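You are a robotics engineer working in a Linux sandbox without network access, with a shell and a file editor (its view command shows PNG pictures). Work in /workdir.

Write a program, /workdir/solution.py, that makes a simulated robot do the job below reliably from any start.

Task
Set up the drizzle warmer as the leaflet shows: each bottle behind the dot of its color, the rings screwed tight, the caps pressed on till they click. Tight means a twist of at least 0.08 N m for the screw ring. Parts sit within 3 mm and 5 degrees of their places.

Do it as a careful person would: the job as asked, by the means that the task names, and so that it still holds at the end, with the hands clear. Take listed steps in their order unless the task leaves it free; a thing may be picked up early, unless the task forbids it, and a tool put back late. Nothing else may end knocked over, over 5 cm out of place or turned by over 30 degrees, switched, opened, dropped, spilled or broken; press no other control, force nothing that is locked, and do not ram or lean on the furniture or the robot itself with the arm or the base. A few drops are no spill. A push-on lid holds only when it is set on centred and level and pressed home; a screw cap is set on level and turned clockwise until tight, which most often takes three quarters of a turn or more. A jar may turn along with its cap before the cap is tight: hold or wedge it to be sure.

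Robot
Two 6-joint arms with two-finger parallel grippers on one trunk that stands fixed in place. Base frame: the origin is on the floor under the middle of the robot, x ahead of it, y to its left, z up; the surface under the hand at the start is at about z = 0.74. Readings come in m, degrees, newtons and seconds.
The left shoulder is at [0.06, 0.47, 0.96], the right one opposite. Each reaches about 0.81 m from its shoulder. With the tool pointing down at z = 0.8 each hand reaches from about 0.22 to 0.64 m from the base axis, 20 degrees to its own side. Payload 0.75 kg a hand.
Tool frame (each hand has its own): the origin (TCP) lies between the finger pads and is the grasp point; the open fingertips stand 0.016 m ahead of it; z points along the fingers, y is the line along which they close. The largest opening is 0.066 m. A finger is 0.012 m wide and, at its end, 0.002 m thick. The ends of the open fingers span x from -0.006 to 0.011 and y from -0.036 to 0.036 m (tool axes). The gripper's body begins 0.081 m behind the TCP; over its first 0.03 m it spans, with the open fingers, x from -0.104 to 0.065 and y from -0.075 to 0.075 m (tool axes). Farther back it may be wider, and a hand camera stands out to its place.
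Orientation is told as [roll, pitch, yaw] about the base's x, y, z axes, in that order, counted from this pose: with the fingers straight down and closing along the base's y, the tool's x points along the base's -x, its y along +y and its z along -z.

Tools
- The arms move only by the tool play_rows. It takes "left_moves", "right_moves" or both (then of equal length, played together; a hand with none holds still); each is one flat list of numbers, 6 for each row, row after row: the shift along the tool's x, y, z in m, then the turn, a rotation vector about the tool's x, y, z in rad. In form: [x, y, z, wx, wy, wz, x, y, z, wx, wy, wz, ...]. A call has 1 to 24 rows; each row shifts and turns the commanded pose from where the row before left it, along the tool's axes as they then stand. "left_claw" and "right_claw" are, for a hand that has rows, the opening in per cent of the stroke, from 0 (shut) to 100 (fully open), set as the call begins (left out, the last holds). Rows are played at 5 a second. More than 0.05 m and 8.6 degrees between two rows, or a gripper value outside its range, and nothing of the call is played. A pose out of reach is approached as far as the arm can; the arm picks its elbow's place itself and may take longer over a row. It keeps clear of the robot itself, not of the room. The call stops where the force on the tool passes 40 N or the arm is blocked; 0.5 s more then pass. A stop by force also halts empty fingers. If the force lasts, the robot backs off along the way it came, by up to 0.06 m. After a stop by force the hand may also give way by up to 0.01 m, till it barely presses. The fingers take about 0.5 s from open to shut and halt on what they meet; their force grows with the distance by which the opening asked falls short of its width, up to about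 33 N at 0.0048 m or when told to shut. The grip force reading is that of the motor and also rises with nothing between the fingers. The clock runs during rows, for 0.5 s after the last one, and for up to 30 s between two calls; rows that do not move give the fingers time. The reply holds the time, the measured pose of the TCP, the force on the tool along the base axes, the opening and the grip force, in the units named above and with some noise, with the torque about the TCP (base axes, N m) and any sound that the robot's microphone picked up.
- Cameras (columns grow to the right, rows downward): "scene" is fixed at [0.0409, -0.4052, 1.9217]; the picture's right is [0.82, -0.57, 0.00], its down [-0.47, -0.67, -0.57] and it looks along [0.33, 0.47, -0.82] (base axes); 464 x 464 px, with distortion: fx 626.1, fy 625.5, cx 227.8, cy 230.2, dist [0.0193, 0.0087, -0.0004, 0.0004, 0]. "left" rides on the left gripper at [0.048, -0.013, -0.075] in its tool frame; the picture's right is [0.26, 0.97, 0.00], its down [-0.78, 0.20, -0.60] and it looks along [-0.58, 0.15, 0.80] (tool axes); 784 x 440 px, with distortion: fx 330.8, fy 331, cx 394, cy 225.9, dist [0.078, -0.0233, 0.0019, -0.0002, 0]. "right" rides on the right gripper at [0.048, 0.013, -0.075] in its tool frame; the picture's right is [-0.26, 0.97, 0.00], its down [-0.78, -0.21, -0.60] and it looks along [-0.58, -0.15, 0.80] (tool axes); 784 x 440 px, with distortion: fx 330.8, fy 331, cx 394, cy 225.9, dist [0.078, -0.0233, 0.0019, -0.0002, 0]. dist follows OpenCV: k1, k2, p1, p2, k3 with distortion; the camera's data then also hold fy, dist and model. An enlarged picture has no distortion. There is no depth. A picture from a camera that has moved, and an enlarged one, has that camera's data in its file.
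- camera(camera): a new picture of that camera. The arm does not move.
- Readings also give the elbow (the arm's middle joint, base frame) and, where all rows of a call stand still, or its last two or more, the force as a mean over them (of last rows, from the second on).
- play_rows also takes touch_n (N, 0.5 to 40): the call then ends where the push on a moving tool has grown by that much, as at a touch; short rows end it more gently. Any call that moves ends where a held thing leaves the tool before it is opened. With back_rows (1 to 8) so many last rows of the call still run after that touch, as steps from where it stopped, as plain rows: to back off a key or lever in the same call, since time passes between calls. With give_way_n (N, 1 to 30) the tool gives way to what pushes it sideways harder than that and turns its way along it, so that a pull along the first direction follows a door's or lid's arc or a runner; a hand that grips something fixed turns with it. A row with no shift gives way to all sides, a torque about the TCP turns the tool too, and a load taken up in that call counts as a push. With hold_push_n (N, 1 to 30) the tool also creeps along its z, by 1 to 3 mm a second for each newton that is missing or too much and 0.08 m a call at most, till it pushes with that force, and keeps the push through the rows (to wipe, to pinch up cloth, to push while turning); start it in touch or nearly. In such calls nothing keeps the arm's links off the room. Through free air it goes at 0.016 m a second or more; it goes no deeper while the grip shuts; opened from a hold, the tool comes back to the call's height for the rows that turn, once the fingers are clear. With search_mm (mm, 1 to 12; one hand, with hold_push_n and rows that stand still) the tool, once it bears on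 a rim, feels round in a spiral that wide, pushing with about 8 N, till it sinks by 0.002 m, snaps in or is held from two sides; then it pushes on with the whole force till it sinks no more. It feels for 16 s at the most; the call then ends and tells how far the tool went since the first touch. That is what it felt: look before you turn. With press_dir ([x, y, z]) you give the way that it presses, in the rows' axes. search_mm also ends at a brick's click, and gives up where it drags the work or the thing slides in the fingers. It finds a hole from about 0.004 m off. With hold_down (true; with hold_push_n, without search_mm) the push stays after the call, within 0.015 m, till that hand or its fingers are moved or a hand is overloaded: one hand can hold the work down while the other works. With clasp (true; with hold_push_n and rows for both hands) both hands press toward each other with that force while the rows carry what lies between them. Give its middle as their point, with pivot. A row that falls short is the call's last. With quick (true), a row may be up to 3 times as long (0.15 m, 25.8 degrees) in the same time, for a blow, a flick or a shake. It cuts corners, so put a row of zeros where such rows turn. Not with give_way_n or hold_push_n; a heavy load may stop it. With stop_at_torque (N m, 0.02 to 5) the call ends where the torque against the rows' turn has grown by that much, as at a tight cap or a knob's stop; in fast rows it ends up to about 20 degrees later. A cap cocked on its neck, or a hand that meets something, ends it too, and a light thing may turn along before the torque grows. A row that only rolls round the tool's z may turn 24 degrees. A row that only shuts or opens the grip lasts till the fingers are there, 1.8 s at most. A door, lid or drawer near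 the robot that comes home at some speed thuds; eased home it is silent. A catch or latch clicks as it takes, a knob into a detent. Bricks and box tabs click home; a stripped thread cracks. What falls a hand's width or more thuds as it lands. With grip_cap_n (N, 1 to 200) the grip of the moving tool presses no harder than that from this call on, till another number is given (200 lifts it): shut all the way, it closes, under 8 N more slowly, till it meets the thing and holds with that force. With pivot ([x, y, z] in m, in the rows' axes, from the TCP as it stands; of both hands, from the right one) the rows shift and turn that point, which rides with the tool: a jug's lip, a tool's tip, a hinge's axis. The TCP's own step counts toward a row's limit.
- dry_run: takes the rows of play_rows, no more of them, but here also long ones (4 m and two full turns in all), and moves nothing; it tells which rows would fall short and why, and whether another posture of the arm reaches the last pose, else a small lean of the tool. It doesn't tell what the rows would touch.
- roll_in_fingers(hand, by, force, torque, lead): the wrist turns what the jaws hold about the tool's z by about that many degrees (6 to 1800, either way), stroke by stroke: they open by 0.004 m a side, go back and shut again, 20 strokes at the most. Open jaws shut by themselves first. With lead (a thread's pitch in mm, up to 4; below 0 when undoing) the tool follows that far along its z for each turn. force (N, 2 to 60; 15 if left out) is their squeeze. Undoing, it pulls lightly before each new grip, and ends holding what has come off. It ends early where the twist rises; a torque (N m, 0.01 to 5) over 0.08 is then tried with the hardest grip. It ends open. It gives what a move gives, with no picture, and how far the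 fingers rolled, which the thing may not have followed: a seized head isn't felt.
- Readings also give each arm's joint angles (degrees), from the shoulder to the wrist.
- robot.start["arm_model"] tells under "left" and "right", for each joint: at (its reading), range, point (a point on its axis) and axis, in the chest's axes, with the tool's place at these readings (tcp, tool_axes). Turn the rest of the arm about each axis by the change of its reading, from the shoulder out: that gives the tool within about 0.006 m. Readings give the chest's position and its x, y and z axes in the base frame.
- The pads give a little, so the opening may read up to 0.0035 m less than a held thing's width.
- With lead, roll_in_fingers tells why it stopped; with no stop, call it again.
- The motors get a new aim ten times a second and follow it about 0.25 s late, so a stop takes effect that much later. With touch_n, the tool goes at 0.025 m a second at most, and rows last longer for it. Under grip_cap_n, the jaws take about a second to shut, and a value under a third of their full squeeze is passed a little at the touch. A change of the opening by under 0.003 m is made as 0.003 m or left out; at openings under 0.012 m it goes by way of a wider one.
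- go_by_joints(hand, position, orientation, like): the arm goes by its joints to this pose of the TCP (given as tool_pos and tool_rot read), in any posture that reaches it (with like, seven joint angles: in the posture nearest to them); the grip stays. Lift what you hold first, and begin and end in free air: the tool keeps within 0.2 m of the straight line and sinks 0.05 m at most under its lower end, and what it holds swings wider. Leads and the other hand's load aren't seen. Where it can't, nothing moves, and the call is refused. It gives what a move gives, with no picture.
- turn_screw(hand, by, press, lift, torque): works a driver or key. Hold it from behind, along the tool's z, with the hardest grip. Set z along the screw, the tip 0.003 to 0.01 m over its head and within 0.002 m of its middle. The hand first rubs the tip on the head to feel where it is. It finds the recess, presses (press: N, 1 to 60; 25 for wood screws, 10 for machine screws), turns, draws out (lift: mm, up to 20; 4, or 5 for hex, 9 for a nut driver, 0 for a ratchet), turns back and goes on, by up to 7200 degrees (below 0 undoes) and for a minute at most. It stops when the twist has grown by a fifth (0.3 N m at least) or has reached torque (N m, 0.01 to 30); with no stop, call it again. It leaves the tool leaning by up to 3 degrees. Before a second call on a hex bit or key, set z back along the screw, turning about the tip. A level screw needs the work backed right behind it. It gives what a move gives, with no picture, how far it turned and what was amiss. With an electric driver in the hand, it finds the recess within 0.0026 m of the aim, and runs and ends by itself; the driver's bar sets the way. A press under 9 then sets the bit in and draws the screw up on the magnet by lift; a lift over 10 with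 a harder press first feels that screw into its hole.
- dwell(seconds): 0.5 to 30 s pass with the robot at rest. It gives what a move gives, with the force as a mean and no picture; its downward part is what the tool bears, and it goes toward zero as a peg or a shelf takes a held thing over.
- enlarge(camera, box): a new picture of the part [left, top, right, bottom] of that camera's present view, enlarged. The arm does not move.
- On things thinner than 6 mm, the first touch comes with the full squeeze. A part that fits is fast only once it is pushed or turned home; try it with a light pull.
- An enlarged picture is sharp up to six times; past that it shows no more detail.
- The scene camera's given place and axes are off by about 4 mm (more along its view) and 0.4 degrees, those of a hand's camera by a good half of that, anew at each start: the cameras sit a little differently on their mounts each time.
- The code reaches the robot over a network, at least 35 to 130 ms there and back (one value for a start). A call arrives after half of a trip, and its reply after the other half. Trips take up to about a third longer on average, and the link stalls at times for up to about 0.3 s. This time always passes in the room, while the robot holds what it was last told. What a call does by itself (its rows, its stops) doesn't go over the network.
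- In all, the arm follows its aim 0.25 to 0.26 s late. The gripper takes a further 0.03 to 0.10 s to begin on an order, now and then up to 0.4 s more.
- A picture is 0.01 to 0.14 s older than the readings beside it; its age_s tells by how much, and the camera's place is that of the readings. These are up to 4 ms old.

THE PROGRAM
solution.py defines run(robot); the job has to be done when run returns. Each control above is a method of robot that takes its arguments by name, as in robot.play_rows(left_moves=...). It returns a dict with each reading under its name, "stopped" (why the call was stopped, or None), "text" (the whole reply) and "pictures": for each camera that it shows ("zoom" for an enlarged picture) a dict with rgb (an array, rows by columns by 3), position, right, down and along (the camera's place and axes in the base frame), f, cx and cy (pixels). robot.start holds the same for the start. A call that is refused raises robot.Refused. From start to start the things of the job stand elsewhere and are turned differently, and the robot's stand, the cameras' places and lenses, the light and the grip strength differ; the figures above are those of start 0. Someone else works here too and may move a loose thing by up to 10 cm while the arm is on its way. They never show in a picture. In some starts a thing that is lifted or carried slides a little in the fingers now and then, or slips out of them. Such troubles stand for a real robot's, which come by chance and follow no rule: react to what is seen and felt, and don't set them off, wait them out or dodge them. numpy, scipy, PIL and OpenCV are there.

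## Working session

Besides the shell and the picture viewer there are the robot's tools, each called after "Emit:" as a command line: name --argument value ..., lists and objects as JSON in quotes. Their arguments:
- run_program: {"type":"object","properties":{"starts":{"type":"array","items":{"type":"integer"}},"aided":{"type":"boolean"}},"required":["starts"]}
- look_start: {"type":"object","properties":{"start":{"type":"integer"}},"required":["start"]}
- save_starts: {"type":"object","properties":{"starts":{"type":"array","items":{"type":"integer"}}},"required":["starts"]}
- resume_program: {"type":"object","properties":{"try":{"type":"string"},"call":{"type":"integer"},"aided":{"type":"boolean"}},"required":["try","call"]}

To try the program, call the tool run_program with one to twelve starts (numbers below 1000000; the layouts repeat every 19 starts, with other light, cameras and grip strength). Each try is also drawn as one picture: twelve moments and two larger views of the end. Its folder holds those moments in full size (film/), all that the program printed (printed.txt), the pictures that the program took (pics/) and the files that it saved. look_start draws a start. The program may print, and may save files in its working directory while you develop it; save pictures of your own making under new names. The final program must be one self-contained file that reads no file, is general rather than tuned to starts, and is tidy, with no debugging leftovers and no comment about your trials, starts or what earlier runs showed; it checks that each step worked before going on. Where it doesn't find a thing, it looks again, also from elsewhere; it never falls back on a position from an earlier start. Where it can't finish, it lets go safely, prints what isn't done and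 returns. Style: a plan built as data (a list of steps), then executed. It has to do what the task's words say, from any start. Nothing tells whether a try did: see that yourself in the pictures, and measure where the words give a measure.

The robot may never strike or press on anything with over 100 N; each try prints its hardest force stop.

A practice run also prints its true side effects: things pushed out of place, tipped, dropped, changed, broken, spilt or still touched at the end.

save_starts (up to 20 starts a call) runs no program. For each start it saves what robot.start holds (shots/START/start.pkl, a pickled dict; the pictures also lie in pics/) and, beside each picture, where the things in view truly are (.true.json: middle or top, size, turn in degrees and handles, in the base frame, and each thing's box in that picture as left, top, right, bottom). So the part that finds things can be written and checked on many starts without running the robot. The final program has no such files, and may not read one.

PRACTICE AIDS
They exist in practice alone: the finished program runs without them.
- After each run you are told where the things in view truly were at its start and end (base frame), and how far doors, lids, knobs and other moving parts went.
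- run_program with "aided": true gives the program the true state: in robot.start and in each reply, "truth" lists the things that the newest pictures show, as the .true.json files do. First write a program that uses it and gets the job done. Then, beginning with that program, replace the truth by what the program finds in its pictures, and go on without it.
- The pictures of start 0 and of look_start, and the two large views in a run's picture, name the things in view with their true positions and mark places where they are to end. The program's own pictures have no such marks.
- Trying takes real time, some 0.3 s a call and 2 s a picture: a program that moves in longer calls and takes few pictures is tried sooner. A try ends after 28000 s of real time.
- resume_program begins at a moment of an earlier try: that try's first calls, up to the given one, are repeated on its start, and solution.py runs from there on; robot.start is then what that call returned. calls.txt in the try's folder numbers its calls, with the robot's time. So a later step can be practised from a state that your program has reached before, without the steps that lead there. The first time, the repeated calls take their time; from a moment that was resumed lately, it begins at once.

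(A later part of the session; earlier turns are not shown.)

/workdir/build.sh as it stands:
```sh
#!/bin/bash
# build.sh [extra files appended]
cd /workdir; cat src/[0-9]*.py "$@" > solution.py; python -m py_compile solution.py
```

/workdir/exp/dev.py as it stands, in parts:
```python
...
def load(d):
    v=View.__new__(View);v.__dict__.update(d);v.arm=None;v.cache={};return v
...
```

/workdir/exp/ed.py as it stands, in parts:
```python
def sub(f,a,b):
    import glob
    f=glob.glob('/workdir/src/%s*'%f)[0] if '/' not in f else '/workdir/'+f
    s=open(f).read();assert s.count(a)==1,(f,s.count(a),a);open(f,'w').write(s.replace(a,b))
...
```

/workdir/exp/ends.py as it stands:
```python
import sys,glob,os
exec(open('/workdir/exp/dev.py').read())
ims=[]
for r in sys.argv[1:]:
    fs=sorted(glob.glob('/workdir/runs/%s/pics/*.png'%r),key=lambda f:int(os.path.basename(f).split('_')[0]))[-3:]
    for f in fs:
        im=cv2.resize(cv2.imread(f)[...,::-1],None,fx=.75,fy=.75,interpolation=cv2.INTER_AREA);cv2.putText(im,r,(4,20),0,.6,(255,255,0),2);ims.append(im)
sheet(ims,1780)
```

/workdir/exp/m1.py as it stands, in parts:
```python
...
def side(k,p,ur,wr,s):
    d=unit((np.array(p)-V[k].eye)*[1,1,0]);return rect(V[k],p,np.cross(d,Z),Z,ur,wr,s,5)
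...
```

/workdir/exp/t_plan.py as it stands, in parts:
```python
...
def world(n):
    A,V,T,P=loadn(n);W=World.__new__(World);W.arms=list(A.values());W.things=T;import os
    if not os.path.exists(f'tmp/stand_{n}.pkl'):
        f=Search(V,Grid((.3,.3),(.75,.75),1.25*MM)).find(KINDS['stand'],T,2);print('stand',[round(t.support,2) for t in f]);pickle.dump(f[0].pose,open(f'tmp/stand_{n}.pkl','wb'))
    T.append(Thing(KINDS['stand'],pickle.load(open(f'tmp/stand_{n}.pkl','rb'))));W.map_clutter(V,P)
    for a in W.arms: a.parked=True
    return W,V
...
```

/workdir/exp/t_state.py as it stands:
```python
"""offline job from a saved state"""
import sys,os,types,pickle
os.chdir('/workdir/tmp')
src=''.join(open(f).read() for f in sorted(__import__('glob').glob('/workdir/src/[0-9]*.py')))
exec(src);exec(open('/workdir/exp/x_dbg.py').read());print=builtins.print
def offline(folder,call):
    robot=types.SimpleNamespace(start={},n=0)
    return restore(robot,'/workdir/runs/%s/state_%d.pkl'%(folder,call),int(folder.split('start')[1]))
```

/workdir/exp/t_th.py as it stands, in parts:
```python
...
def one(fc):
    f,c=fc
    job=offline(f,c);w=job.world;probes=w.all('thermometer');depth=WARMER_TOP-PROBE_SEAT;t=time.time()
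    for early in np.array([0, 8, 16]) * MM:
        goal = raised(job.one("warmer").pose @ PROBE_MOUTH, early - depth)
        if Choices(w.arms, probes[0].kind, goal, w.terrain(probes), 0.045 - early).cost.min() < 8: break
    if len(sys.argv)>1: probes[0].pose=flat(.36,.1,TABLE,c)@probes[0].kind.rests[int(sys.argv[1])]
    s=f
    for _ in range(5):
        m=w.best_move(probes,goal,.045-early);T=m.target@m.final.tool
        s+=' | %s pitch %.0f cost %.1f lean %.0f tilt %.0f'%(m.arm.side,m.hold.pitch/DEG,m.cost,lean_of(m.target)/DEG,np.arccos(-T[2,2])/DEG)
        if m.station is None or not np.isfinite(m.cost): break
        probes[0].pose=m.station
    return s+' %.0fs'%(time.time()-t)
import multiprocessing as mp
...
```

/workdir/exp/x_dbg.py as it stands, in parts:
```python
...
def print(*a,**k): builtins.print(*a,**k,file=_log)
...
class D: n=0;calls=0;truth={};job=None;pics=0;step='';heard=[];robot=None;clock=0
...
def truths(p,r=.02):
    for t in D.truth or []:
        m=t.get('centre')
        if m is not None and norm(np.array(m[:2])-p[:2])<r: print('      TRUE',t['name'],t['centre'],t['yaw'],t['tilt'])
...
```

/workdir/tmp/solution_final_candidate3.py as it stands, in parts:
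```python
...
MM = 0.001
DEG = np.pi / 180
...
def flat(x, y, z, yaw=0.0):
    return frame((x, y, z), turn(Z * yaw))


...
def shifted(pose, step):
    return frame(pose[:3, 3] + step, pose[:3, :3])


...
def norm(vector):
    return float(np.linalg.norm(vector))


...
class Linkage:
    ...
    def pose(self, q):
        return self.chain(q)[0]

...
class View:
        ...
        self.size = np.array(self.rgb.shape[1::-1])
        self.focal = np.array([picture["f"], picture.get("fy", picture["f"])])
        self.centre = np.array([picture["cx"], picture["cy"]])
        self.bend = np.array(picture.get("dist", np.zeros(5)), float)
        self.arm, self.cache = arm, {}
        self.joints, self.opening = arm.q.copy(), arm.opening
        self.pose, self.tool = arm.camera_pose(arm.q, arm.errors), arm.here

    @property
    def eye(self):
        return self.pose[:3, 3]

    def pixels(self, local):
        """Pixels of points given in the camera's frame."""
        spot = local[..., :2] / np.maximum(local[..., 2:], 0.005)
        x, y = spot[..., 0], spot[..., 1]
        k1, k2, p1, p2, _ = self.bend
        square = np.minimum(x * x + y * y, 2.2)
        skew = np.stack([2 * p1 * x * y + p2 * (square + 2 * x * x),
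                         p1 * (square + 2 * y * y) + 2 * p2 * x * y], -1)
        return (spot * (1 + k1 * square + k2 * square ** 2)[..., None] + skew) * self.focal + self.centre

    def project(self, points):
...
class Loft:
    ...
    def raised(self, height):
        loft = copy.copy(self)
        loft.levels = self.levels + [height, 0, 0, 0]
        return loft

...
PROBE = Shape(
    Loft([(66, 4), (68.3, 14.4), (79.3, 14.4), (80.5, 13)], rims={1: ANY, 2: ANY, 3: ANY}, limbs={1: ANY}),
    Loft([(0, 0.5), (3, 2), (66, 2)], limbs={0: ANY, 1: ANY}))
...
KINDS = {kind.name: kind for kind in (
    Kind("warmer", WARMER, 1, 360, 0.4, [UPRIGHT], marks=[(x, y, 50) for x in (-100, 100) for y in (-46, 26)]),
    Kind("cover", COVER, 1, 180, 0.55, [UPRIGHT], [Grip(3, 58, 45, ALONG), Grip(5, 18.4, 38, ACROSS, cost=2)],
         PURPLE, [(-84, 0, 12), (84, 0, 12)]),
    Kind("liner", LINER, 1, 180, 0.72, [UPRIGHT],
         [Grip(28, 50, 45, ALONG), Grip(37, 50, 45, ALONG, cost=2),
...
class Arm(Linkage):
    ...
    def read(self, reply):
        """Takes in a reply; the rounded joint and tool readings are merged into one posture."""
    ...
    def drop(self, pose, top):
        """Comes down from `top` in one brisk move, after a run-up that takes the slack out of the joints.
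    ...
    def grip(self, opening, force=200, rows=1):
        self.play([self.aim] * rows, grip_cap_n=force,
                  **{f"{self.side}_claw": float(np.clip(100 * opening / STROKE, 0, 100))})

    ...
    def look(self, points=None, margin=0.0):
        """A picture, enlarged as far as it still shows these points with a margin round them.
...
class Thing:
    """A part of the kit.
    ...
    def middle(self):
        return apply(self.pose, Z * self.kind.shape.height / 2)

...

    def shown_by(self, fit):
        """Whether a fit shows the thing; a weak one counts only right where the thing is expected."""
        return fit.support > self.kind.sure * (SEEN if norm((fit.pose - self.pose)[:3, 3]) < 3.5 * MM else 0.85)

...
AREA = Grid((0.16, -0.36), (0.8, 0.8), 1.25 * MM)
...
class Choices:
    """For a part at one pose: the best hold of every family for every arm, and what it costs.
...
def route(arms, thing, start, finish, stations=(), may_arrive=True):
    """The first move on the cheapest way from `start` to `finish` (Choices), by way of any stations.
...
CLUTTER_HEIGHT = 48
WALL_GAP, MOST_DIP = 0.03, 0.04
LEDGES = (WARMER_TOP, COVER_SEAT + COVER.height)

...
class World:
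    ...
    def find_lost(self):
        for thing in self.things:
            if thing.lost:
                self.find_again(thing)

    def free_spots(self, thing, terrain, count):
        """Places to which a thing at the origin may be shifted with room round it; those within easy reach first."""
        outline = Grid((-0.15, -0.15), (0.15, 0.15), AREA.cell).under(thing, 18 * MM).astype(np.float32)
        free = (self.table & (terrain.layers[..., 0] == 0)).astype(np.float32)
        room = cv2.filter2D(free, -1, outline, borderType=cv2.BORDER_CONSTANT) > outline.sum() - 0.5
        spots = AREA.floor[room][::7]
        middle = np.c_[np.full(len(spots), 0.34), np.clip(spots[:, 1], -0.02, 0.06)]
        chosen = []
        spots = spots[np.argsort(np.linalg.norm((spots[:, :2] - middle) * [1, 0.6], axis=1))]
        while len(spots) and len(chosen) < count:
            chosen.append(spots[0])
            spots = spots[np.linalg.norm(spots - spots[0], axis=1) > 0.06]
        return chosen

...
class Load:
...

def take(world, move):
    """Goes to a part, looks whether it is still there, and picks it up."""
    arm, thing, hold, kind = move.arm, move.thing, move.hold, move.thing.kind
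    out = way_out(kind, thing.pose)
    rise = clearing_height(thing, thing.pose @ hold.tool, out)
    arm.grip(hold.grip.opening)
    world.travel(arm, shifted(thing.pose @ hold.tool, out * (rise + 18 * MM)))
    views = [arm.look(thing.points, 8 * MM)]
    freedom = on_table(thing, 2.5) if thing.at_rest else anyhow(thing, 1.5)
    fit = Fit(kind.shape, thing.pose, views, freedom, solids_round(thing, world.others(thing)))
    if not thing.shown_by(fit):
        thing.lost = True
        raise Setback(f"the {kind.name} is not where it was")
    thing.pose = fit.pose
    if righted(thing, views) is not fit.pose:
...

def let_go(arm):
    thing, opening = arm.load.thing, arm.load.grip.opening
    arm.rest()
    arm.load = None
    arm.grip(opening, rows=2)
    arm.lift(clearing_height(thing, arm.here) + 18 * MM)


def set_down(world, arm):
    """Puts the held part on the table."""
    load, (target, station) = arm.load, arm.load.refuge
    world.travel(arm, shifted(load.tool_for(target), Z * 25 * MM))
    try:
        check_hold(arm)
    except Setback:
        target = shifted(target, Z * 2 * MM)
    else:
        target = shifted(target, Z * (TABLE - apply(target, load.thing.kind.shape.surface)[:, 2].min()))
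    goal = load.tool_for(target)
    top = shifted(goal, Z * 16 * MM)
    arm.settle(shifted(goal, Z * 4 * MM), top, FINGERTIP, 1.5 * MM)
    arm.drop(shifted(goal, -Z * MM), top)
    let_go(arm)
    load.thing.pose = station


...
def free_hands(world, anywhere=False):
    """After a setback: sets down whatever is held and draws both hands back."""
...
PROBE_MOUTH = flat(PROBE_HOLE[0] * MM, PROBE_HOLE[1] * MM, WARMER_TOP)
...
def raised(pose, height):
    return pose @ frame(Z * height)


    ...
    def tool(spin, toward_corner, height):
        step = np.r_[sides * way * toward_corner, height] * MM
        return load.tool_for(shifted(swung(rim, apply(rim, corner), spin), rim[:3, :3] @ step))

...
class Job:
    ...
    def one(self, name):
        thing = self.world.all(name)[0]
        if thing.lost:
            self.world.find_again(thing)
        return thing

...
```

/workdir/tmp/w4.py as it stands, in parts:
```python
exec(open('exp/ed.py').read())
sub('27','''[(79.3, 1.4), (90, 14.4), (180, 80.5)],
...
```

```bash
cd /workdir && grep -n "let_go" src/*.py; sed -n '/def grown/,/^$/p' src/45_map.py; cat > tmp/w5.py <<'EOF'
exec(open('exp/ed.py').read())
sub('60','''WALL_GAP, MOST_DIP = 0.03, 0.04
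''','''WALL_GAP, MOST_DIP, ROLLING_ROOM = 0.03, 0.04, 0.06
''')
sub('60','''        free = (self.table & (terrain.layers[..., 0] == 0)).astype(np.float32)
''','''        table = ndimage.minimum_filter(self.table, int(2 * ROLLING_ROOM / AREA.cell)) if thing.rolls else self.table
        free = (table & (terrain.layers[..., 0] == 0)).astype(np.float32)
''')
sub('46','''    def shown_by(self, fit):
''','''    @property
    def rolls(self):
        """Whether it is round and lies on its side."""
        return not self.kind.period and abs(self.pose[2, 2]) < 0.5

    def shown_by(self, fit):
''')
sub('65','''def take(world, move):
''','''def opening_round(world, arm, thing, grip, tool):
    """How far to open the fingers round a part; the thermometer rolls at a touch, so it gets what room there is."""
    if thing.kind.shape is not PROBE:
        return grip.opening
    terrain, openings = world.terrain([thing]), grip.opening + np.arange(0, 21, 5) * MM
    room = np.array([terrain.room(arm, tool[None], opening)[0] for opening in openings])
    return openings[room >= min(room[0], 6 * MM)].max()


def take(world, move):
''')
sub('65','''    arm.grip(hold.grip.opening)
''','''    arm.grip(opening_round(world, arm, thing, hold.grip, thing.pose @ hold.tool))
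''')
sub('65','''def let_go(arm):
    thing, opening = arm.load.thing, arm.load.grip.opening
''','''def let_go(arm, opening=None):
    thing, opening = arm.load.thing, opening or arm.load.grip.opening
''')
sub('65','''    arm.drop(shifted(goal, -Z * MM), top)
    let_go(arm)
''','''    arm.drop(shifted(goal, -Z * MM), top)
    let_go(arm, opening_round(world, arm, load.thing, load.grip, goal))
''')
EOF
python tmp/w5.py
python - <<'EOF'
s=open('/workdir/exp/t_th.py').read()
s=s.replace("        if m.station is None or","        s+=' at %s open %.0f'%((probes[0].middle[:2]/MM).round(),opening_round(w,m.arm,probes[0],m.hold.grip,probes[0].pose@m.hold.tool)/MM)\n        if m.station is None or")
s=s.replace("return s+' %.0fs'%(time.time()-t)","return s+' %.0fs edge %.3f low %s'%(time.time()-t,AREA.floor[w.table][:,0].min(),AREA.low/MM)")
open('/workdir/exp/t_th.py','w').write(s)
EOF
python exp/t_th.py; cat runs/088_start583/pics/1826_left.json runs/088_start583/pics/1893_zoom.json
```

```text
src/65_handling.py:107:def let_go(arm):
src/65_handling.py:129:    let_go(arm)
src/65_handling.py:153:    let_go(arm)
src/70_job.py:149:        let_go(arm)
    def grown(self, mask, margin):
        """A mask grown by a margin, or shrunk by a negative one."""
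        if margin < 0:
            return ~self.grown(~mask, -margin)
        return cv2.distanceTransform((~mask).astype(np.uint8), cv2.DIST_L2, 5) * self.cell <= margin

075_start400 | left pitch -82 cost 9.4 lean 79 tilt 3 at [ 396.0  540.0] open 56 | right pitch 38 cost 4.4 lean 0 tilt 38 at [ 392.0   91.0] open 56 2s edge 0.205 low [ 160.0 -360.0]
075_start401 | left pitch 45 cost 14.3 lean 0 tilt 45 at [ 425.0  538.0] open 56 0s edge 0.301 low [ 160.0 -360.0]
075_start402 | left pitch 98 cost 9.0 lean 79 tilt 18 at [ 497.0  513.0] open 56 | right pitch 38 cost 4.2 lean 0 tilt 38 at [ 340.0   33.0] open 56 1s edge 0.204 low [ 160.0 -360.0]
075_start403 | left pitch -82 cost 9.9 lean 79 tilt 3 at [ 535.0  550.0] open 56 | left pitch 38 cost 5.2 lean 0 tilt 38 at [ 340.0  201.0] open 56 1s edge 0.204 low [ 160.0 -360.0]
075_start405 | left pitch 82 cost 9.3 lean 79 tilt 3 at [ 550.0  582.0] open 56 | left pitch 38 cost 5.1 lean 0 tilt 38 at [ 342.0  241.0] open 56 2s edge 0.251 low [ 160.0 -360.0]
075_start407 | left pitch 82 cost 8.5 lean 79 tilt 3 at [ 273.0  619.0] open 56 | left pitch 38 cost 4.2 lean 0 tilt 38 at [ 295.0  230.0] open 56 2s edge 0.204 low [ 160.0 -360.0]
075_start412 | left pitch 105 cost 11.9 lean 79 tilt 26 at [ 683.0  447.0] open 56 | left pitch 45 cost 5.4 lean 0 tilt 45 at [ 404.0  286.0] open 56 1s edge 0.311 low [ 160.0 -360.0]
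075_start414 | left pitch 105 cost 21.0 lean 79 tilt 26 at [ 692.0  464.0] open 56 | left pitch 52 cost 13.8 lean 0 tilt 52 at [ 405.0  266.0] open 56 2s edge 0.309 low [ 160.0 -360.0]
068_start144 | left pitch -75 cost 11.1 lean 79 tilt 4 at [ 331.0  618.0] open 56 | left pitch 45 cost 6.5 lean 0 tilt 45 at [ 352.0  228.0] open 56 2s edge 0.254 low [ 160.0 -360.0]
068_start149 | left pitch 75 cost 8.2 lean 79 tilt 4 at [ 355.0  438.0] open 56 | left pitch 38 cost 4.1 lean 0 tilt 38 at [ 296.0  288.0] open 56 2s edge 0.204 low [ 160.0 -360.0]
065_start132 | left pitch -90 cost 9.0 lean 79 tilt 11 at [ 302.0  435.0] open 56 | left pitch 38 cost 4.4 lean 0 tilt 38 at [ 378.0  326.0] open 56 2s edge 0.260 low [ 160.0 -360.0]
065_start126 | left pitch 98 cost 9.0 lean 79 tilt 18 at [ 561.0  517.0] open 56 | right pitch 38 cost 4.3 lean 0 tilt 38 at [340.0 -10.0] open 56 2s edge 0.203 low [ 160.0 -360.0]
{"position": [0.3348, 0.2548, 0.8418], "right": [0.9618, 0.2321, -0.1452], "down": [0.2331, -0.4167, 0.8786], "along": [0.1435, -0.8789, -0.4549], "f": 330.8, "cx": 394.0, "cy": 225.9, "fy": 331.0, "dist": [0.078, -0.0233, 0.0019, -0.0002, 0], "model": "radial", "age_s": 0.046}{"position": [0.3719, 0.0282, 0.9193], "right": [-0.9665, -0.2564, 0.0108], "down": [-0.1602, 0.6355, 0.7553], "along": [-0.2006, 0.7283, -0.6553], "f": 989.0, "cx": 393.3, "cy": 205.4, "age_s": 0.03}
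```

```bash
cd /workdir && cat > exp/x_t.py <<'EOF'
D.limit=640
_wo=work_off
def hop(job,spot,yaw):
    w=job.world;t=job.one('thermometer');kind=t.kind;w.find_lost();terr=w.terrain([t])
    r=flat(0,0,0,yaw*DEG)@kind.rests[0]
    s=min(w.free_spots(Thing(kind,r),terr,80),key=lambda s:norm(s[:2]-spot))
    st=[Choices(w.arms,kind,shifted(r,s),terr,.04)]
    m=route(w.arms,t,Choices(w.arms,kind,t.pose,terr,.05),Choices(w.arms,kind,raised(job.one("warmer").pose @ PROBE_MOUTH,-.02),terr,.03),st,False)
    if not np.isfinite(m.cost): m=route(w.arms,t,Choices(w.arms,kind,t.pose,terr,.05),st[0],st,False)
    if not np.isfinite(m.cost): print('  NO HOP');return
    take(w,m);set_down(w,m.arm);m.arm.look();print('    put',t.middle/MM,'open %.0f'%(m.arm.opening/MM),[(x['centre'],x['tilt']) for x in D.truth if 'thermo' in x['name']])
def work_off(job,plan):
    global ROLLING_ROOM
    D.job=job;u=_wo(job,plan[:4]);t=job.one('thermometer');ROLLING_ROOM=.004;x=AREA.floor[job.world.table][:,0].min()+.04
    for spot,yaw in (((x,.24),-90),((x,.15),60),((x+.03,.26),-120),((x,.2),-90)):
        try: hop(job,np.array(spot),yaw)
        except Setback as e: print('  HOP FAILED',e);free_hands(job.world)
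    ROLLING_ROOM=.06
    u+=_wo(job,plan[-2:-1]);truths(t.middle,.03);return u
EOF
./build.sh exp/x_dbg.py exp/x_t.py
```

```text
(no output)
```

Emit:
run_program --starts '[13,4,6]' --aided true

```text
start 13: the program ran to its end; ended at 445 s after 390 calls; force stops 0; side effects: none; picture: runs/089_start13/film.png
truly, at the start (base frame, m): drizzle warmer middle [0.569, 0.2, 0.765], turned -92.0 degrees; warmer liner middle [0.465, 0.18, 0.763], turned -90.0 degrees; warmer cover middle [0.384, 0.17, 0.746], turned -92.0 degrees; pink candy bottle middle [0.462, 0.403, 0.795], turned 103.0 degrees; piping nozzle middle [0.391, -0.042, 0.756], turned 44.0 degrees; white candy bottle middle [0.415, 0.343, 0.795], turned -92.0 degrees; piping nozzle middle [0.469, -0.205, 0.756], turned 65.0 degrees; chocolate bottle middle [0.578, 0.501, 0.795], turned -114.0 degrees; piping nozzle middle [0.372, -0.213, 0.756], turned -7.0 degrees; blue candy bottle middle [0.349, 0.392, 0.795], turned -53.0 degrees; piping nozzle middle [0.686, 0.148, 0.756], turned -72.0 degrees; candy thermometer middle [0.676, 0.449, 0.749], turned 91.0 degrees; screw ring middle [0.508, 0.011, 0.747], turned -79.0 degrees; tip cap middle [0.468, -0.112, 0.749], turned -125.0 degrees; screw ring middle [0.411, -0.1, 0.747], turned -85.0 degrees; tip cap middle [0.449, -0.145, 0.749], turned -97.0 degrees
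truly, at the end (base frame, m): drizzle warmer middle [0.568, 0.201, 0.765], turned -92.0 degrees; warmer liner middle [0.583, 0.2, 0.779], turned -92.0 degrees; warmer cover middle [0.583, 0.2, 0.8], turned 88.0 degrees; pink candy bottle middle [0.462, 0.403, 0.795], turned 103.0 degrees; piping nozzle middle [0.391, -0.042, 0.756], turned 44.0 degrees; white candy bottle middle [0.415, 0.343, 0.795], turned -92.0 degrees; piping nozzle middle [0.469, -0.205, 0.756], turned 65.0 degrees; chocolate bottle middle [0.578, 0.501, 0.795], turned -114.0 degrees; piping nozzle middle [0.372, -0.213, 0.756], turned -7.0 degrees; blue candy bottle middle [0.349, 0.392, 0.795], turned -53.0 degrees; piping nozzle middle [0.339, 0.019, 0.756], turned -57.0 degrees; candy thermometer middle [0.577, 0.064, 0.796], turned 126.0 degrees; screw ring middle [0.508, 0.011, 0.747], turned -79.0 degrees; tip cap middle [0.468, -0.112, 0.749], turned -125.0 degrees; screw ring middle [0.411, -0.1, 0.747], turned -85.0 degrees; tip cap middle [0.449, -0.145, 0.749], turned -97.0 degrees
The warmer is set up.

start 4: the program ran to its end; ended at 476 s after 417 calls; force stops 0; side effects: none; picture: runs/089_start4/film.png
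truly, at the start (base frame, m): drizzle warmer middle [0.513, 0.25, 0.765], turned -78.0 degrees; warmer liner middle [0.362, 0.186, 0.763], turned 96.0 degrees; warmer cover middle [0.279, 0.254, 0.746], turned -89.0 degrees; pink candy bottle middle [0.384, 0.441, 0.795], turned -68.0 degrees; piping nozzle middle [0.494, 0.019, 0.756], turned 176.0 degrees; white candy bottle middle [0.32, 0.439, 0.795], turned -69.0 degrees; piping nozzle middle [0.588, -0.019, 0.756], turned 173.0 degrees; chocolate bottle middle [0.46, 0.575, 0.795], turned -88.0 degrees; piping nozzle middle [0.316, 0.037, 0.756], turned -47.0 degrees; blue candy bottle middle [0.407, 0.516, 0.795], turned -87.0 degrees; piping nozzle middle [0.238, 0.038, 0.756], turned 89.0 degrees; candy thermometer middle [0.53, 0.552, 0.749], turned 168.0 degrees; screw ring middle [0.258, -0.054, 0.747], turned -83.0 degrees; tip cap middle [0.297, -0.115, 0.749], turned -54.0 degrees; screw ring middle [0.338, -0.047, 0.747], turned 27.0 degrees; tip cap middle [0.366, 0.038, 0.747], turned 119.0 degrees
truly, at the end (base frame, m): drizzle warmer middle [0.513, 0.25, 0.765], turned -78.0 degrees; warmer liner middle [0.527, 0.252, 0.779], turned 102.0 degrees; warmer cover middle [0.528, 0.252, 0.8], turned -78.0 degrees; pink candy bottle middle [0.384, 0.441, 0.795], turned -68.0 degrees; piping nozzle middle [0.494, 0.019, 0.756], turned 176.0 degrees; white candy bottle middle [0.32, 0.439, 0.795], turned -69.0 degrees; piping nozzle middle [0.588, -0.019, 0.756], turned 173.0 degrees; chocolate bottle middle [0.46, 0.575, 0.795], turned -88.0 degrees; piping nozzle middle [0.316, 0.037, 0.756], turned -47.0 degrees; blue candy bottle middle [0.407, 0.516, 0.795], turned -87.0 degrees; piping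 nozzle middle [0.238, 0.038, 0.756], turned 89.0 degrees; candy thermometer middle [0.554, 0.12, 0.796], turned 80.0 degrees; screw ring middle [0.258, -0.054, 0.747], turned -83.0 degrees; tip cap middle [0.297, -0.115, 0.749], turned -54.0 degrees; screw ring middle [0.338, -0.047, 0.747], turned 27.0 degrees; tip cap middle [0.366, 0.038, 0.747], turned 119.0 degrees
The warmer is set up.

start 6: the program ran to its end; ended at 421 s after 378 calls; force stops 0; side effects: none; picture: runs/089_start6/film.png
truly, at the start (base frame, m): drizzle warmer middle [0.521, 0.226, 0.765], turned -93.0 degrees; warmer liner middle [0.415, 0.23, 0.763], turned -90.0 degrees; warmer cover middle [0.319, 0.217, 0.746], turned -92.0 degrees; pink candy bottle middle [0.337, 0.404, 0.795], turned -102.0 degrees; piping nozzle middle [0.449, 0.026, 0.756], turned 151.0 degrees; white candy bottle middle [0.336, 0.462, 0.795], turned 14.0 degrees; piping nozzle middle [0.461, -0.154, 0.756], turned 93.0 degrees; chocolate bottle middle [0.428, 0.475, 0.795], turned -98.0 degrees; piping nozzle middle [0.364, -0.151, 0.756], turned -75.0 degrees; blue candy bottle middle [0.397, 0.595, 0.795], turned -112.0 degrees; piping nozzle middle [0.637, 0.192, 0.756], turned -171.0 degrees; candy thermometer middle [0.555, 0.583, 0.749], turned 98.0 degrees; screw ring middle [0.326, 0.053, 0.747], turned -78.0 degrees; tip cap middle [0.354, -0.081, 0.749], turned -89.0 degrees; screw ring middle [0.388, 0.042, 0.747], turned -95.0 degrees; tip cap middle [0.38, -0.041, 0.749], turned -93.0 degrees
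truly, at the end (base frame, m): drizzle warmer middle [0.52, 0.228, 0.765], turned -93.0 degrees; warmer liner middle [0.534, 0.226, 0.779], turned -93.0 degrees; warmer cover middle [0.535, 0.226, 0.8], turned -93.0 degrees; pink candy bottle middle [0.337, 0.404, 0.795], turned -102.0 degrees; piping nozzle middle [0.417, 0.121, 0.756], turned 152.0 degrees; white candy bottle middle [0.336, 0.462, 0.795], turned 14.0 degrees; piping nozzle middle [0.461, -0.154, 0.756], turned 93.0 degrees; chocolate bottle middle [0.428, 0.475, 0.795], turned -98.0 degrees; piping nozzle middle [0.364, -0.151, 0.756], turned -75.0 degrees; blue candy bottle middle [0.397, 0.595, 0.795], turned -112.0 degrees; piping nozzle middle [0.637, 0.192, 0.756], turned -171.0 degrees; candy thermometer middle [0.527, 0.093, 0.796], turned -3.0 degrees; screw ring middle [0.326, 0.053, 0.747], turned -78.0 degrees; tip cap middle [0.354, -0.081, 0.749], turned -89.0 degrees; screw ring middle [0.388, 0.042, 0.747], turned -95.0 degrees; tip cap middle [0.38, -0.041, 0.749], turned -93.0 degrees
The warmer is set up.
```

```bash
cd /workdir && ./build.sh; for d in runs/089_*; do echo "#### $d"; sed -n '/take thermometer/,$p' $d/log.txt | grep -v "check_hold\|set_on\|sight \|aim_at" | cut -c1-130; done
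cat > exp/t_sp.py <<'EOF'
exec(open('/workdir/exp/t_state.py').read());P=print
import glob
for f in ('075_start401','075_start412','075_start414','075_start405','075_start403'):
    cs=sorted(int(x.split('_')[-1][:-4]) for x in glob.glob('/workdir/runs/%s/state_*.pkl'%f))
    for c in (cs[1],cs[10]):
        w=offline(f,c).world;terr=w.terrain()
        P(f,c,[len(w.free_spots(Thing(KINDS[k],KINDS[k].rests[i]),terr,16)) for k,i in (('cap',1),('ring',1),('nozzle',1),('thermometer',0))])
EOF
python exp/t_sp.py
```

```text
#### runs/089_start13
  take thermometer left [ 682.8  447.1  748.8] lean 79 pitch 105  cost 12.5 -> [ 348.8  254.6  741.4] call 195
    f13 take probe sup 0.78 sh 0.64 d [-0.8 -0.2  0.1] [-0.0 -0.0  0.2]
    took 27.1 off [ 1.1  0.0  0.2]
    put [ 348.8  215.0  748.9] open 56 [([0.335, 0.215, 0.749], 80)]
  take thermometer left [ 348.8  215.0  748.9] lean 79 pitch 75  cost 21.1 -> [ 352.7  114.5  741.4] call 231
    f18 take probe sup 0.62 sh 0.77 d [-2.5  1.4 -0.1] [-0.0  0.0 -9.2]
    took 26.9 off [ 0.2  0.0 -0.9]
    put [ 372.5  148.8  748.9] open 56 [([0.368, 0.148, 0.749], 80)]
  take thermometer left [ 372.5  148.8  748.9] lean 79 pitch 75  cost 8.4 -> [ 397.3  306.8  741.4] call 262
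    f23 take probe sup 0.66 sh 0.77 d [ 0.4 -0.7 -0.0] [-0.0  0.0 -0.5]
    took 26.9 off [-0.9  0.0 -0.5]
    put [ 377.5  272.5  748.9] open 56 [([0.371, 0.272, 0.749], 80)]
  take thermometer left [ 377.5  272.5  748.9] lean 79 pitch 75  cost 10.4 -> [ 348.8  254.6  741.4] call 293
    f28 take probe sup 0.81 sh 0.79 d [-0.1  0.3 -0.0] [ 0.0  0.0 -0.1]
    took 26.9 off [ 0.1  0.0 -0.3]
    put [ 348.8  215.0  748.9] open 56 [([0.344, 0.214, 0.749], 80)]
== 21 thermometer into its hole call 324 t 374 cpu 102 mem 279
  take thermometer left [ 348.8  215.0  748.9] lean 79 pitch 52  cost 6.0 -> seat call 324
    f33 take probe sup 0.78 sh 0.99 d [ 1.0 -0.3 -0.2] [-0.0  0.0 -0.1]
    took 26.9 off [-0.0  0.0 -1.4]
    lower miss [-1.9  0.7 -2.5] F [-8.3  8.5 10.1]
    f44 put_thermometer probe sup 0.76 sh 0.94 d [ 1.3  0.3 -0.3] [ 1.0  0.2 -0.0]
      TRUE candy thermometer [0.577, 0.064, 0.796] 126.0 1
The warmer is set up.
calls 390 clock 444.7 real 472
#### runs/089_start4
  take thermometer left [ 534.8  548.1  748.7] lean 79 pitch -68  cost 45.9 -> [ 243.8  257.1  741.4] call 198
    f14 take probe sup 0.68 sh 1.00 d [-0.4  0.4  0.1] [ 0.0 -0.0 -0.6]
    took 27.2 off [-0.5  0.0  0.0]
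    put [ 243.8  217.5  748.9] open 41 [([0.236, 0.218, 0.749], 80)]
  take thermometer left [ 243.8  217.5  748.9] lean 79 pitch 82  cost 14.4 -> [ 247.7  122.0  741.4] call 228
    f19 take probe sup 0.70 sh 0.72 d [-2.6 -0.7  0.0] [-0.0  0.0 -5.6]
    took 26.8 off [-0.6  0.0 -0.9]
    put [ 267.5  156.2  748.9] open 56 [([0.266, 0.158, 0.749], 80)]
  take thermometer left [ 267.5  156.2  748.9] lean 79 pitch 82  cost 34.0 -> [ 289.8  299.3  741.4] call 261
    f24 take probe sup 0.67 sh 0.72 d [-2.2  0.1  0.0] [ 0.0  0.0 -1.0]
    took 26.8 off [-0.7  0.0 -0.1]
    put [ 270.0  265.0  748.9] open 56 [([0.268, 0.267, 0.749], 80)]
  take thermometer left [ 270.0  265.0  748.9] lean 79 pitch 82  cost 41.1 -> [ 243.8  257.1  741.4] call 292
    f29 take probe sup 0.78 sh 0.72 d [-0.4  0.6  0.0] [-0.0  0.0  0.2]
    took 26.8 off [-0.6  0.0 -0.5]
    put [ 243.8  217.5  748.9] open 51 [([0.244, 0.219, 0.749], 80)]
== 21 thermometer into its hole call 322 t 375 cpu 105 mem 299
  take thermometer left [ 243.8  217.5  748.9] lean 79 pitch 82  cost 13.6 -> [ 318.7  307.1  741.4] call 322
    f34 take probe sup 0.73 sh 0.73 d [ 0.7  0.6  0.0] [ 0.0  0.0  0.3]
    took 26.8 off [-0.1  0.0 -1.2]
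  take thermometer left [ 318.7  267.5  748.9] lean 79 pitch 38  cost 3.8 -> seat call 350
    f39 take probe sup 0.72 sh 1.00 d [ 0.6  0.1 -0.1] [-0.0 -0.0 -0.3]
    took 26.8 off [ 0.9  0.0 -0.0]
    lower miss [-1.4  1.3 -2.3] F [-4.8  2.3 10.0]
    f50 put_thermometer probe sup 0.69 sh 0.96 d [ 0.2  0.1  0.0] [ 0.6  0.7 -0.0]
      TRUE candy thermometer [0.554, 0.12, 0.796] 80.0 1
The warmer is set up.
calls 417 clock 476.3 real 669
#### runs/089_start6
  take thermometer left [ 551.5  581.0  748.8] lean 79 pitch 82  cost 8.7 -> [ 292.5  258.3  741.4] call 180
    f11 take probe sup 0.73 sh 0.73 d [-1.0 -0.5  0.1] [-0.0  0.0  0.4]
    took 26.7 off [-0.4  0.0 -1.3]
    put [ 292.5  218.7  748.9] open 56 [([0.297, 0.221, 0.749], 80)]
  take thermometer left [ 292.5  218.7  748.9] lean 79 pitch 75  cost 9.3 -> [ 295.2  130.7  741.4] call 210
    f16 take probe sup 0.83 sh 0.78 d [ 0.3  0.2 -0.0] [-0.0 -0.0  0.1]
    took 26.7 off [ 0.5  0.0  0.1]
    put [ 315.0  165.0  748.9] open 56 [([0.319, 0.167, 0.749], 80)]
  take thermometer left [ 315.0  165.0  748.9] lean 79 pitch -82  cost 9.4 -> [ 364.8  316.8  741.4] call 238
    f21 take probe sup 0.61 sh 1.00 d [-0.4  0.2 -0.0] [-0.0 -0.0 -0.6]
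    took 26.7 off [-0.1  0.0 -0.4]
    put [ 345.0  282.5  748.9] open 56 [([0.35, 0.286, 0.749], 80)]
  take thermometer left [ 345.0  282.5  748.9] lean 79 pitch 75  cost 8.8 -> [ 292.5  258.3  741.4] call 266
    f26 take probe sup 0.81 sh 0.76 d [ 0.3  1.4 -0.0] [ 0.0 -0.0  0.7]
    took 26.7 off [-0.1  0.0 -0.9]
    put [ 292.5  218.7  748.9] open 56 [([0.297, 0.222, 0.749], 80)]
== 21 thermometer into its hole call 294 t 337 cpu 115 mem 302
  take thermometer left [ 292.5  218.7  748.9] lean 79 pitch 45  cost 4.5 -> seat call 294
    f31 take probe sup 0.80 sh 1.00 d [-0.1  0.6 -0.1] [-0.0  0.0  0.1]
    took 26.7 off [ 2.6  0.0  0.5]
    settle left [ 0.4  0.5 -0.4]
    drop miss [-0.7  0.4 -5.0]
    settle left [-0.6 -1.2 -0.0]
    lower miss [-0.6  1.1 -2.0] F [ 1.8 -0.8  8.5]
    f46 put_thermometer probe sup 0.65 sh 1.00 d [ 0.3 -1.0 -0.4] [-1.4 -1.2 -0.0]
      TRUE candy thermometer [0.527, 0.093, 0.796] -3.0 2
The warmer is set up.
calls 378 clock 420.9 real 543
075_start401 102 [16, 16, 16, 16]
075_start401 578 [16, 16, 16, 16]
075_start412 73 [16, 16, 16, 16]
075_start412 506 [16, 16, 16, 16]
075_start414 86 [16, 16, 16, 16]
075_start414 535 [16, 16, 16, 16]
075_start405 103 [16, 16, 16, 16]
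075_start405 501 [16, 16, 16, 16]
075_start403 103 [16, 16, 16, 16]
075_start403 514 [16, 16, 16, 16]
```

```bash
cd /workdir && cp solution.py tmp/solution_final_candidate4.py && cp -r src tmp/src_090 && python -c "import solution" && diff tmp/solution_final_candidate3.py solution.py; awk 'length>120' solution.py
```

```text
1343a1344,1348
>     @property
>     def rolls(self):
>         """Whether it is round and lies on its side."""
>         return not self.kind.period and abs(self.pose[2, 2]) < 0.5
> 
1792c1797
< WALL_GAP, MOST_DIP = 0.03, 0.04
---
> WALL_GAP, MOST_DIP, ROLLING_ROOM = 0.03, 0.04, 0.06
2090c2095,2096
<         free = (self.table & (terrain.layers[..., 0] == 0)).astype(np.float32)
---
>         table = ndimage.minimum_filter(self.table, int(2 * ROLLING_ROOM / AREA.cell)) if thing.rolls else self.table
>         free = (table & (terrain.layers[..., 0] == 0)).astype(np.float32)
2179a2186,2194
> def opening_round(world, arm, thing, grip, tool):
>     """How far to open the fingers round a part; the thermometer rolls at a touch, so it gets what room there is."""
>     if thing.kind.shape is not PROBE:
>         return grip.opening
>     terrain, openings = world.terrain([thing]), grip.opening + np.arange(0, 21, 5) * MM
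>     room = np.array([terrain.room(arm, tool[None], opening)[0] for opening in openings])
>     return openings[room >= min(room[0], 6 * MM)].max()
> 
> 
2185c2200
<     arm.grip(hold.grip.opening)
---
>     arm.grip(opening_round(world, arm, thing, hold.grip, thing.pose @ hold.tool))
2242,2243c2257,2258
< def let_go(arm):
<     thing, opening = arm.load.thing, arm.load.grip.opening
---
> def let_go(arm, opening=None):
>     thing, opening = arm.load.thing, opening or arm.load.grip.opening
2264c2279
<     let_go(arm)
---
>     let_go(arm, opening_round(world, arm, load.thing, load.grip, goal))
```

Emit:
run_program --starts '[602,578,584,589,598]'

```text
start 602: the program ran to its end; ended at 2479 s after 2005 calls; force stops 1, the hardest at 62 N; side effects: none; picture: runs/090_start602/film.png
truly, at the start (base frame, m): drizzle warmer middle [0.569, 0.2, 0.765], turned -92.0 degrees; warmer liner middle [0.465, 0.18, 0.763], turned -90.0 degrees; warmer cover middle [0.384, 0.17, 0.746], turned -92.0 degrees; pink candy bottle middle [0.462, 0.403, 0.795], turned 103.0 degrees; piping nozzle middle [0.391, -0.042, 0.756], turned 44.0 degrees; white candy bottle middle [0.415, 0.343, 0.795], turned -92.0 degrees; piping nozzle middle [0.47, -0.204, 0.756], turned 65.0 degrees; chocolate bottle middle [0.578, 0.502, 0.795], turned -114.0 degrees; piping nozzle middle [0.373, -0.213, 0.756], turned -7.0 degrees; blue candy bottle middle [0.349, 0.392, 0.795], turned -53.0 degrees; piping nozzle middle [0.686, 0.148, 0.756], turned -72.0 degrees; candy thermometer middle [0.676, 0.449, 0.749], turned 91.0 degrees; screw ring middle [0.508, 0.011, 0.747], turned -79.0 degrees; tip cap middle [0.468, -0.112, 0.749], turned -125.0 degrees; screw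 ring middle [0.411, -0.1, 0.747], turned -85.0 degrees; tip cap middle [0.449, -0.144, 0.749], turned -97.0 degrees
truly, at the end (base frame, m): drizzle warmer middle [0.57, 0.2, 0.765], turned -92.0 degrees; warmer liner middle [0.584, 0.2, 0.779], turned 88.0 degrees; warmer cover middle [0.584, 0.2, 0.8], turned 88.0 degrees; pink candy bottle middle [0.586, 0.285, 0.815], turned 88.0 degrees; piping nozzle middle [0.587, 0.285, 0.878], turned 81.0 degrees; white candy bottle middle [0.585, 0.228, 0.815], turned -91.0 degrees; piping nozzle middle [0.582, 0.173, 0.878], turned 124.0 degrees; chocolate bottle middle [0.583, 0.173, 0.815], turned -179.0 degrees; piping nozzle middle [0.58, 0.116, 0.878], turned -8.0 degrees; blue candy bottle middle [0.58, 0.116, 0.815], turned -92.0 degrees; piping nozzle middle [0.585, 0.228, 0.878], turned -50.0 degrees; candy thermometer middle [0.581, 0.064, 0.796], turned 141.0 degrees; screw ring middle [0.58, 0.116, 0.86], turned -66.0 degrees; tip cap middle [0.585, 0.228, 0.896], turned -74.0 degrees; screw ring middle [0.586, 0.285, 0.86], turned -60.0 degrees; tip cap middle [0.587, 0.285, 0.896], turned -38.0 degrees
ring screwed tight on bottle 3: the fingers did not close on the ring
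The warmer is set up.

start 578: the program ran to its end; ended at 2059 s after 1560 calls; force stops 0; side effects: none; picture: runs/090_start578/film.png
truly, at the start (base frame, m): drizzle warmer middle [0.508, 0.318, 0.765], turned -95.0 degrees; warmer liner middle [0.375, 0.33, 0.763], turned -85.0 degrees; warmer cover middle [0.264, 0.279, 0.746], turned -89.0 degrees; pink candy bottle middle [0.377, 0.487, 0.795], turned -80.0 degrees; piping nozzle middle [0.557, -0.104, 0.756], turned 69.0 degrees; white candy bottle middle [0.266, 0.456, 0.795], turned -109.0 degrees; piping nozzle middle [0.224, -0.003, 0.756], turned 29.0 degrees; chocolate bottle middle [0.487, 0.594, 0.795], turned -85.0 degrees; piping nozzle middle [0.479, 0.099, 0.756], turned -25.0 degrees; blue candy bottle middle [0.383, 0.63, 0.795], turned -111.0 degrees; piping nozzle middle [0.291, -0.1, 0.756], turned 84.0 degrees; candy thermometer middle [0.276, 0.62, 0.749], turned 122.0 degrees; screw ring middle [0.387, 0.075, 0.747], turned -87.0 degrees; tip cap middle [0.312, -0.032, 0.749], turned -53.0 degrees; screw ring middle [0.29, 0.028, 0.747], turned -95.0 degrees; tip cap middle [0.247, 0.065, 0.749], turned -120.0 degrees
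truly, at the end (base frame, m): drizzle warmer middle [0.507, 0.318, 0.765], turned -95.0 degrees; warmer liner middle [0.521, 0.316, 0.779], turned -96.0 degrees; warmer cover middle [0.521, 0.317, 0.8], turned -96.0 degrees; pink candy bottle middle [0.529, 0.4, 0.815], turned -96.0 degrees; piping nozzle middle [0.518, 0.288, 0.878], turned 95.0 degrees; white candy bottle middle [0.524, 0.344, 0.815], turned -95.0 degrees; piping nozzle middle [0.524, 0.344, 0.878], turned -174.0 degrees; chocolate bottle middle [0.518, 0.288, 0.815], turned -96.0 degrees; piping nozzle middle [0.529, 0.4, 0.878], turned 2.0 degrees; blue candy bottle middle [0.512, 0.233, 0.815], turned 174.0 degrees; piping nozzle middle [0.511, 0.233, 0.878], turned -125.0 degrees; candy thermometer middle [0.508, 0.181, 0.796], turned 105.0 degrees; screw ring middle [0.524, 0.344, 0.86], turned -75.0 degrees; tip cap middle [0.529, 0.4, 0.896], turned 2.0 degrees; screw ring middle [0.529, 0.4, 0.86], turned -74.0 degrees; tip cap middle [0.524, 0.344, 0.896], turned -125.0 degrees
nozzle onto bottle 3: the nozzle is not where it was
The warmer is set up.

start 584: the program ran to its end; ended at 2314 s after 1752 calls; force stops 0; side effects: none; picture: runs/090_start584/film.png
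truly, at the start (base frame, m): drizzle warmer middle [0.471, 0.181, 0.765], turned -92.0 degrees; warmer liner middle [0.365, 0.082, 0.763], turned -88.0 degrees; warmer cover middle [0.276, 0.181, 0.746], turned -82.0 degrees; pink candy bottle middle [0.378, 0.404, 0.795], turned -99.0 degrees; piping nozzle middle [0.589, -0.204, 0.756], turned 5.0 degrees; white candy bottle middle [0.281, 0.348, 0.795], turned -88.0 degrees; piping nozzle middle [0.301, -0.001, 0.756], turned -71.0 degrees; chocolate bottle middle [0.5, 0.515, 0.795], turned -103.0 degrees; piping nozzle middle [0.573, 0.106, 0.756], turned 102.0 degrees; blue candy bottle middle [0.295, 0.493, 0.795], turned -87.0 degrees; piping nozzle middle [0.599, 0.244, 0.756], turned 168.0 degrees; candy thermometer middle [0.582, 0.382, 0.749], turned -173.0 degrees; screw ring middle [0.271, -0.066, 0.747], turned -71.0 degrees; tip cap middle [0.265, -0.147, 0.749], turned -128.0 degrees; screw ring middle [0.352, -0.11, 0.747], turned -121.0 degrees; tip cap middle [0.298, -0.112, 0.747], turned 1.0 degrees
truly, at the end (base frame, m): drizzle warmer middle [0.471, 0.181, 0.765], turned -92.0 degrees; warmer liner middle [0.485, 0.18, 0.779], turned -92.0 degrees; warmer cover middle [0.485, 0.18, 0.8], turned -92.0 degrees; pink candy bottle middle [0.488, 0.263, 0.815], turned -92.0 degrees; piping nozzle middle [0.482, 0.096, 0.878], turned 118.0 degrees; white candy bottle middle [0.486, 0.207, 0.815], turned -92.0 degrees; piping nozzle middle [0.486, 0.208, 0.878], turned -33.0 degrees; chocolate bottle middle [0.484, 0.151, 0.815], turned 179.0 degrees; piping nozzle middle [0.488, 0.263, 0.878], turned -117.0 degrees; blue candy bottle middle [0.483, 0.096, 0.815], turned -91.0 degrees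; piping nozzle middle [0.484, 0.152, 0.878], turned 102.0 degrees; candy thermometer middle [0.482, 0.045, 0.796], turned 96.0 degrees; screw ring middle [0.488, 0.263, 0.86], turned 22.0 degrees; tip cap middle [0.488, 0.263, 0.896], turned -55.0 degrees; screw ring middle [0.484, 0.151, 0.86], turned -129.0 degrees; tip cap middle [0.482, 0.096, 0.896], turned 13.0 degrees
cap pressed onto bottle 4: the cap is not where it was
The warmer is set up.

start 589: the program ran to its end; ended at 1782 s after 1472 calls; force stops 0; side effects: none; picture: runs/090_start589/film.png
truly, at the start (base frame, m): drizzle warmer middle [0.534, 0.28, 0.765], turned -90.0 degrees; warmer liner middle [0.406, 0.298, 0.763], turned 91.0 degrees; warmer cover middle [0.308, 0.291, 0.746], turned -91.0 degrees; pink candy bottle middle [0.397, 0.502, 0.795], turned -53.0 degrees; piping nozzle middle [0.581, -0.103, 0.756], turned -163.0 degrees; white candy bottle middle [0.336, 0.449, 0.795], turned 175.0 degrees; piping nozzle middle [0.366, -0.089, 0.756], turned -1.0 degrees; chocolate bottle middle [0.438, 0.562, 0.795], turned -93.0 degrees; piping nozzle middle [0.635, 0.34, 0.756], turned 118.0 degrees; blue candy bottle middle [0.306, 0.578, 0.795], turned -100.0 degrees; piping nozzle middle [0.311, 0.139, 0.756], turned 145.0 degrees; candy thermometer middle [0.43, 0.65, 0.749], turned 52.0 degrees; screw ring middle [0.393, 0.077, 0.747], turned -114.0 degrees; tip cap middle [0.414, -0.004, 0.749], turned -55.0 degrees; screw ring middle [0.389, 0.142, 0.747], turned -68.0 degrees; tip cap middle [0.295, -0.022, 0.749], turned -92.0 degrees
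truly, at the end (base frame, m): drizzle warmer middle [0.533, 0.28, 0.765], turned -90.0 degrees; warmer liner middle [0.547, 0.28, 0.779], turned 90.0 degrees; warmer cover middle [0.547, 0.28, 0.8], turned -91.0 degrees; pink candy bottle middle [0.547, 0.363, 0.815], turned -90.0 degrees; piping nozzle middle [0.546, 0.195, 0.878], turned -151.0 degrees; white candy bottle middle [0.547, 0.307, 0.815], turned 180.0 degrees; piping nozzle middle [0.547, 0.308, 0.878], turned 47.0 degrees; chocolate bottle middle [0.546, 0.251, 0.815], turned -91.0 degrees; piping nozzle middle [0.547, 0.252, 0.878], turned 63.0 degrees; blue candy bottle middle [0.546, 0.195, 0.815], turned 179.0 degrees; piping nozzle middle [0.547, 0.364, 0.878], turned -179.0 degrees; candy thermometer middle [0.547, 0.144, 0.796], turned 104.0 degrees; screw ring middle [0.547, 0.307, 0.86], turned -102.0 degrees; tip cap middle [0.547, 0.308, 0.896], turned -17.0 degrees; screw ring middle [0.547, 0.363, 0.86], turned -63.0 degrees; tip cap middle [0.547, 0.364, 0.896], turned -40.0 degrees
The warmer is set up.

start 598: the program ran to its end; ended at 2140 s after 1603 calls; force stops 0; side effects: none; picture: runs/090_start598/film.png
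truly, at the start (base frame, m): drizzle warmer middle [0.483, 0.18, 0.765], turned -90.0 degrees; warmer liner middle [0.367, 0.212, 0.763], turned -86.0 degrees; warmer cover middle [0.268, 0.123, 0.746], turned -82.0 degrees; pink candy bottle middle [0.377, 0.392, 0.795], turned -57.0 degrees; piping nozzle middle [0.41, -0.013, 0.756], turned -67.0 degrees; white candy bottle middle [0.272, 0.381, 0.795], turned -73.0 degrees; piping nozzle middle [0.563, -0.152, 0.756], turned -102.0 degrees; chocolate bottle middle [0.464, 0.508, 0.795], turned -90.0 degrees; piping nozzle middle [0.235, -0.112, 0.756], turned -177.0 degrees; blue candy bottle middle [0.333, 0.499, 0.795], turned -56.0 degrees; piping nozzle middle [0.234, -0.186, 0.756], turned 100.0 degrees; candy thermometer middle [0.579, 0.326, 0.749], turned 132.0 degrees; screw ring middle [0.287, -0.039, 0.747], turned -18.0 degrees; tip cap middle [0.334, -0.034, 0.749], turned -117.0 degrees; screw ring middle [0.346, -0.083, 0.747], turned -95.0 degrees; tip cap middle [0.378, -0.206, 0.749], turned -86.0 degrees
truly, at the end (base frame, m): drizzle warmer middle [0.483, 0.181, 0.765], turned -90.0 degrees; warmer liner middle [0.497, 0.18, 0.779], turned -90.0 degrees; warmer cover middle [0.497, 0.18, 0.8], turned -91.0 degrees; pink candy bottle middle [0.498, 0.264, 0.815], turned -91.0 degrees; piping nozzle middle [0.497, 0.264, 0.878], turned -62.0 degrees; white candy bottle middle [0.497, 0.208, 0.815], turned -90.0 degrees; piping nozzle middle [0.496, 0.096, 0.878], turned -50.0 degrees; chocolate bottle middle [0.497, 0.151, 0.815], turned -91.0 degrees; piping nozzle middle [0.497, 0.151, 0.878], turned 125.0 degrees; blue candy bottle middle [0.495, 0.096, 0.815], turned -90.0 degrees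; piping nozzle middle [0.497, 0.208, 0.878], turned 40.0 degrees; candy thermometer middle [0.497, 0.047, 0.796], turned 127.0 degrees; screw ring middle [0.497, 0.208, 0.86], turned -36.0 degrees; tip cap middle [0.497, 0.264, 0.896], turned -80.0 degrees; screw ring middle [0.497, 0.151, 0.86], turned -107.0 degrees; tip cap middle [0.497, 0.151, 0.896], turned -70.0 degrees
The warmer is set up.
```

```bash
cd /workdir; cmp solution.py tmp/solution_final_candidate4.py && echo same; python exp/ends.py 090_start602 090_start578 090_start584 090_start589 090_start598; for r in 090_start602 088_start593 088_start577; do echo $r; awk 'NF>4' runs/$r/calls.txt | cut -c1-200 | grep -iv torque | head; done
```

```text
same
090_start602
088_start593
088_start577
```

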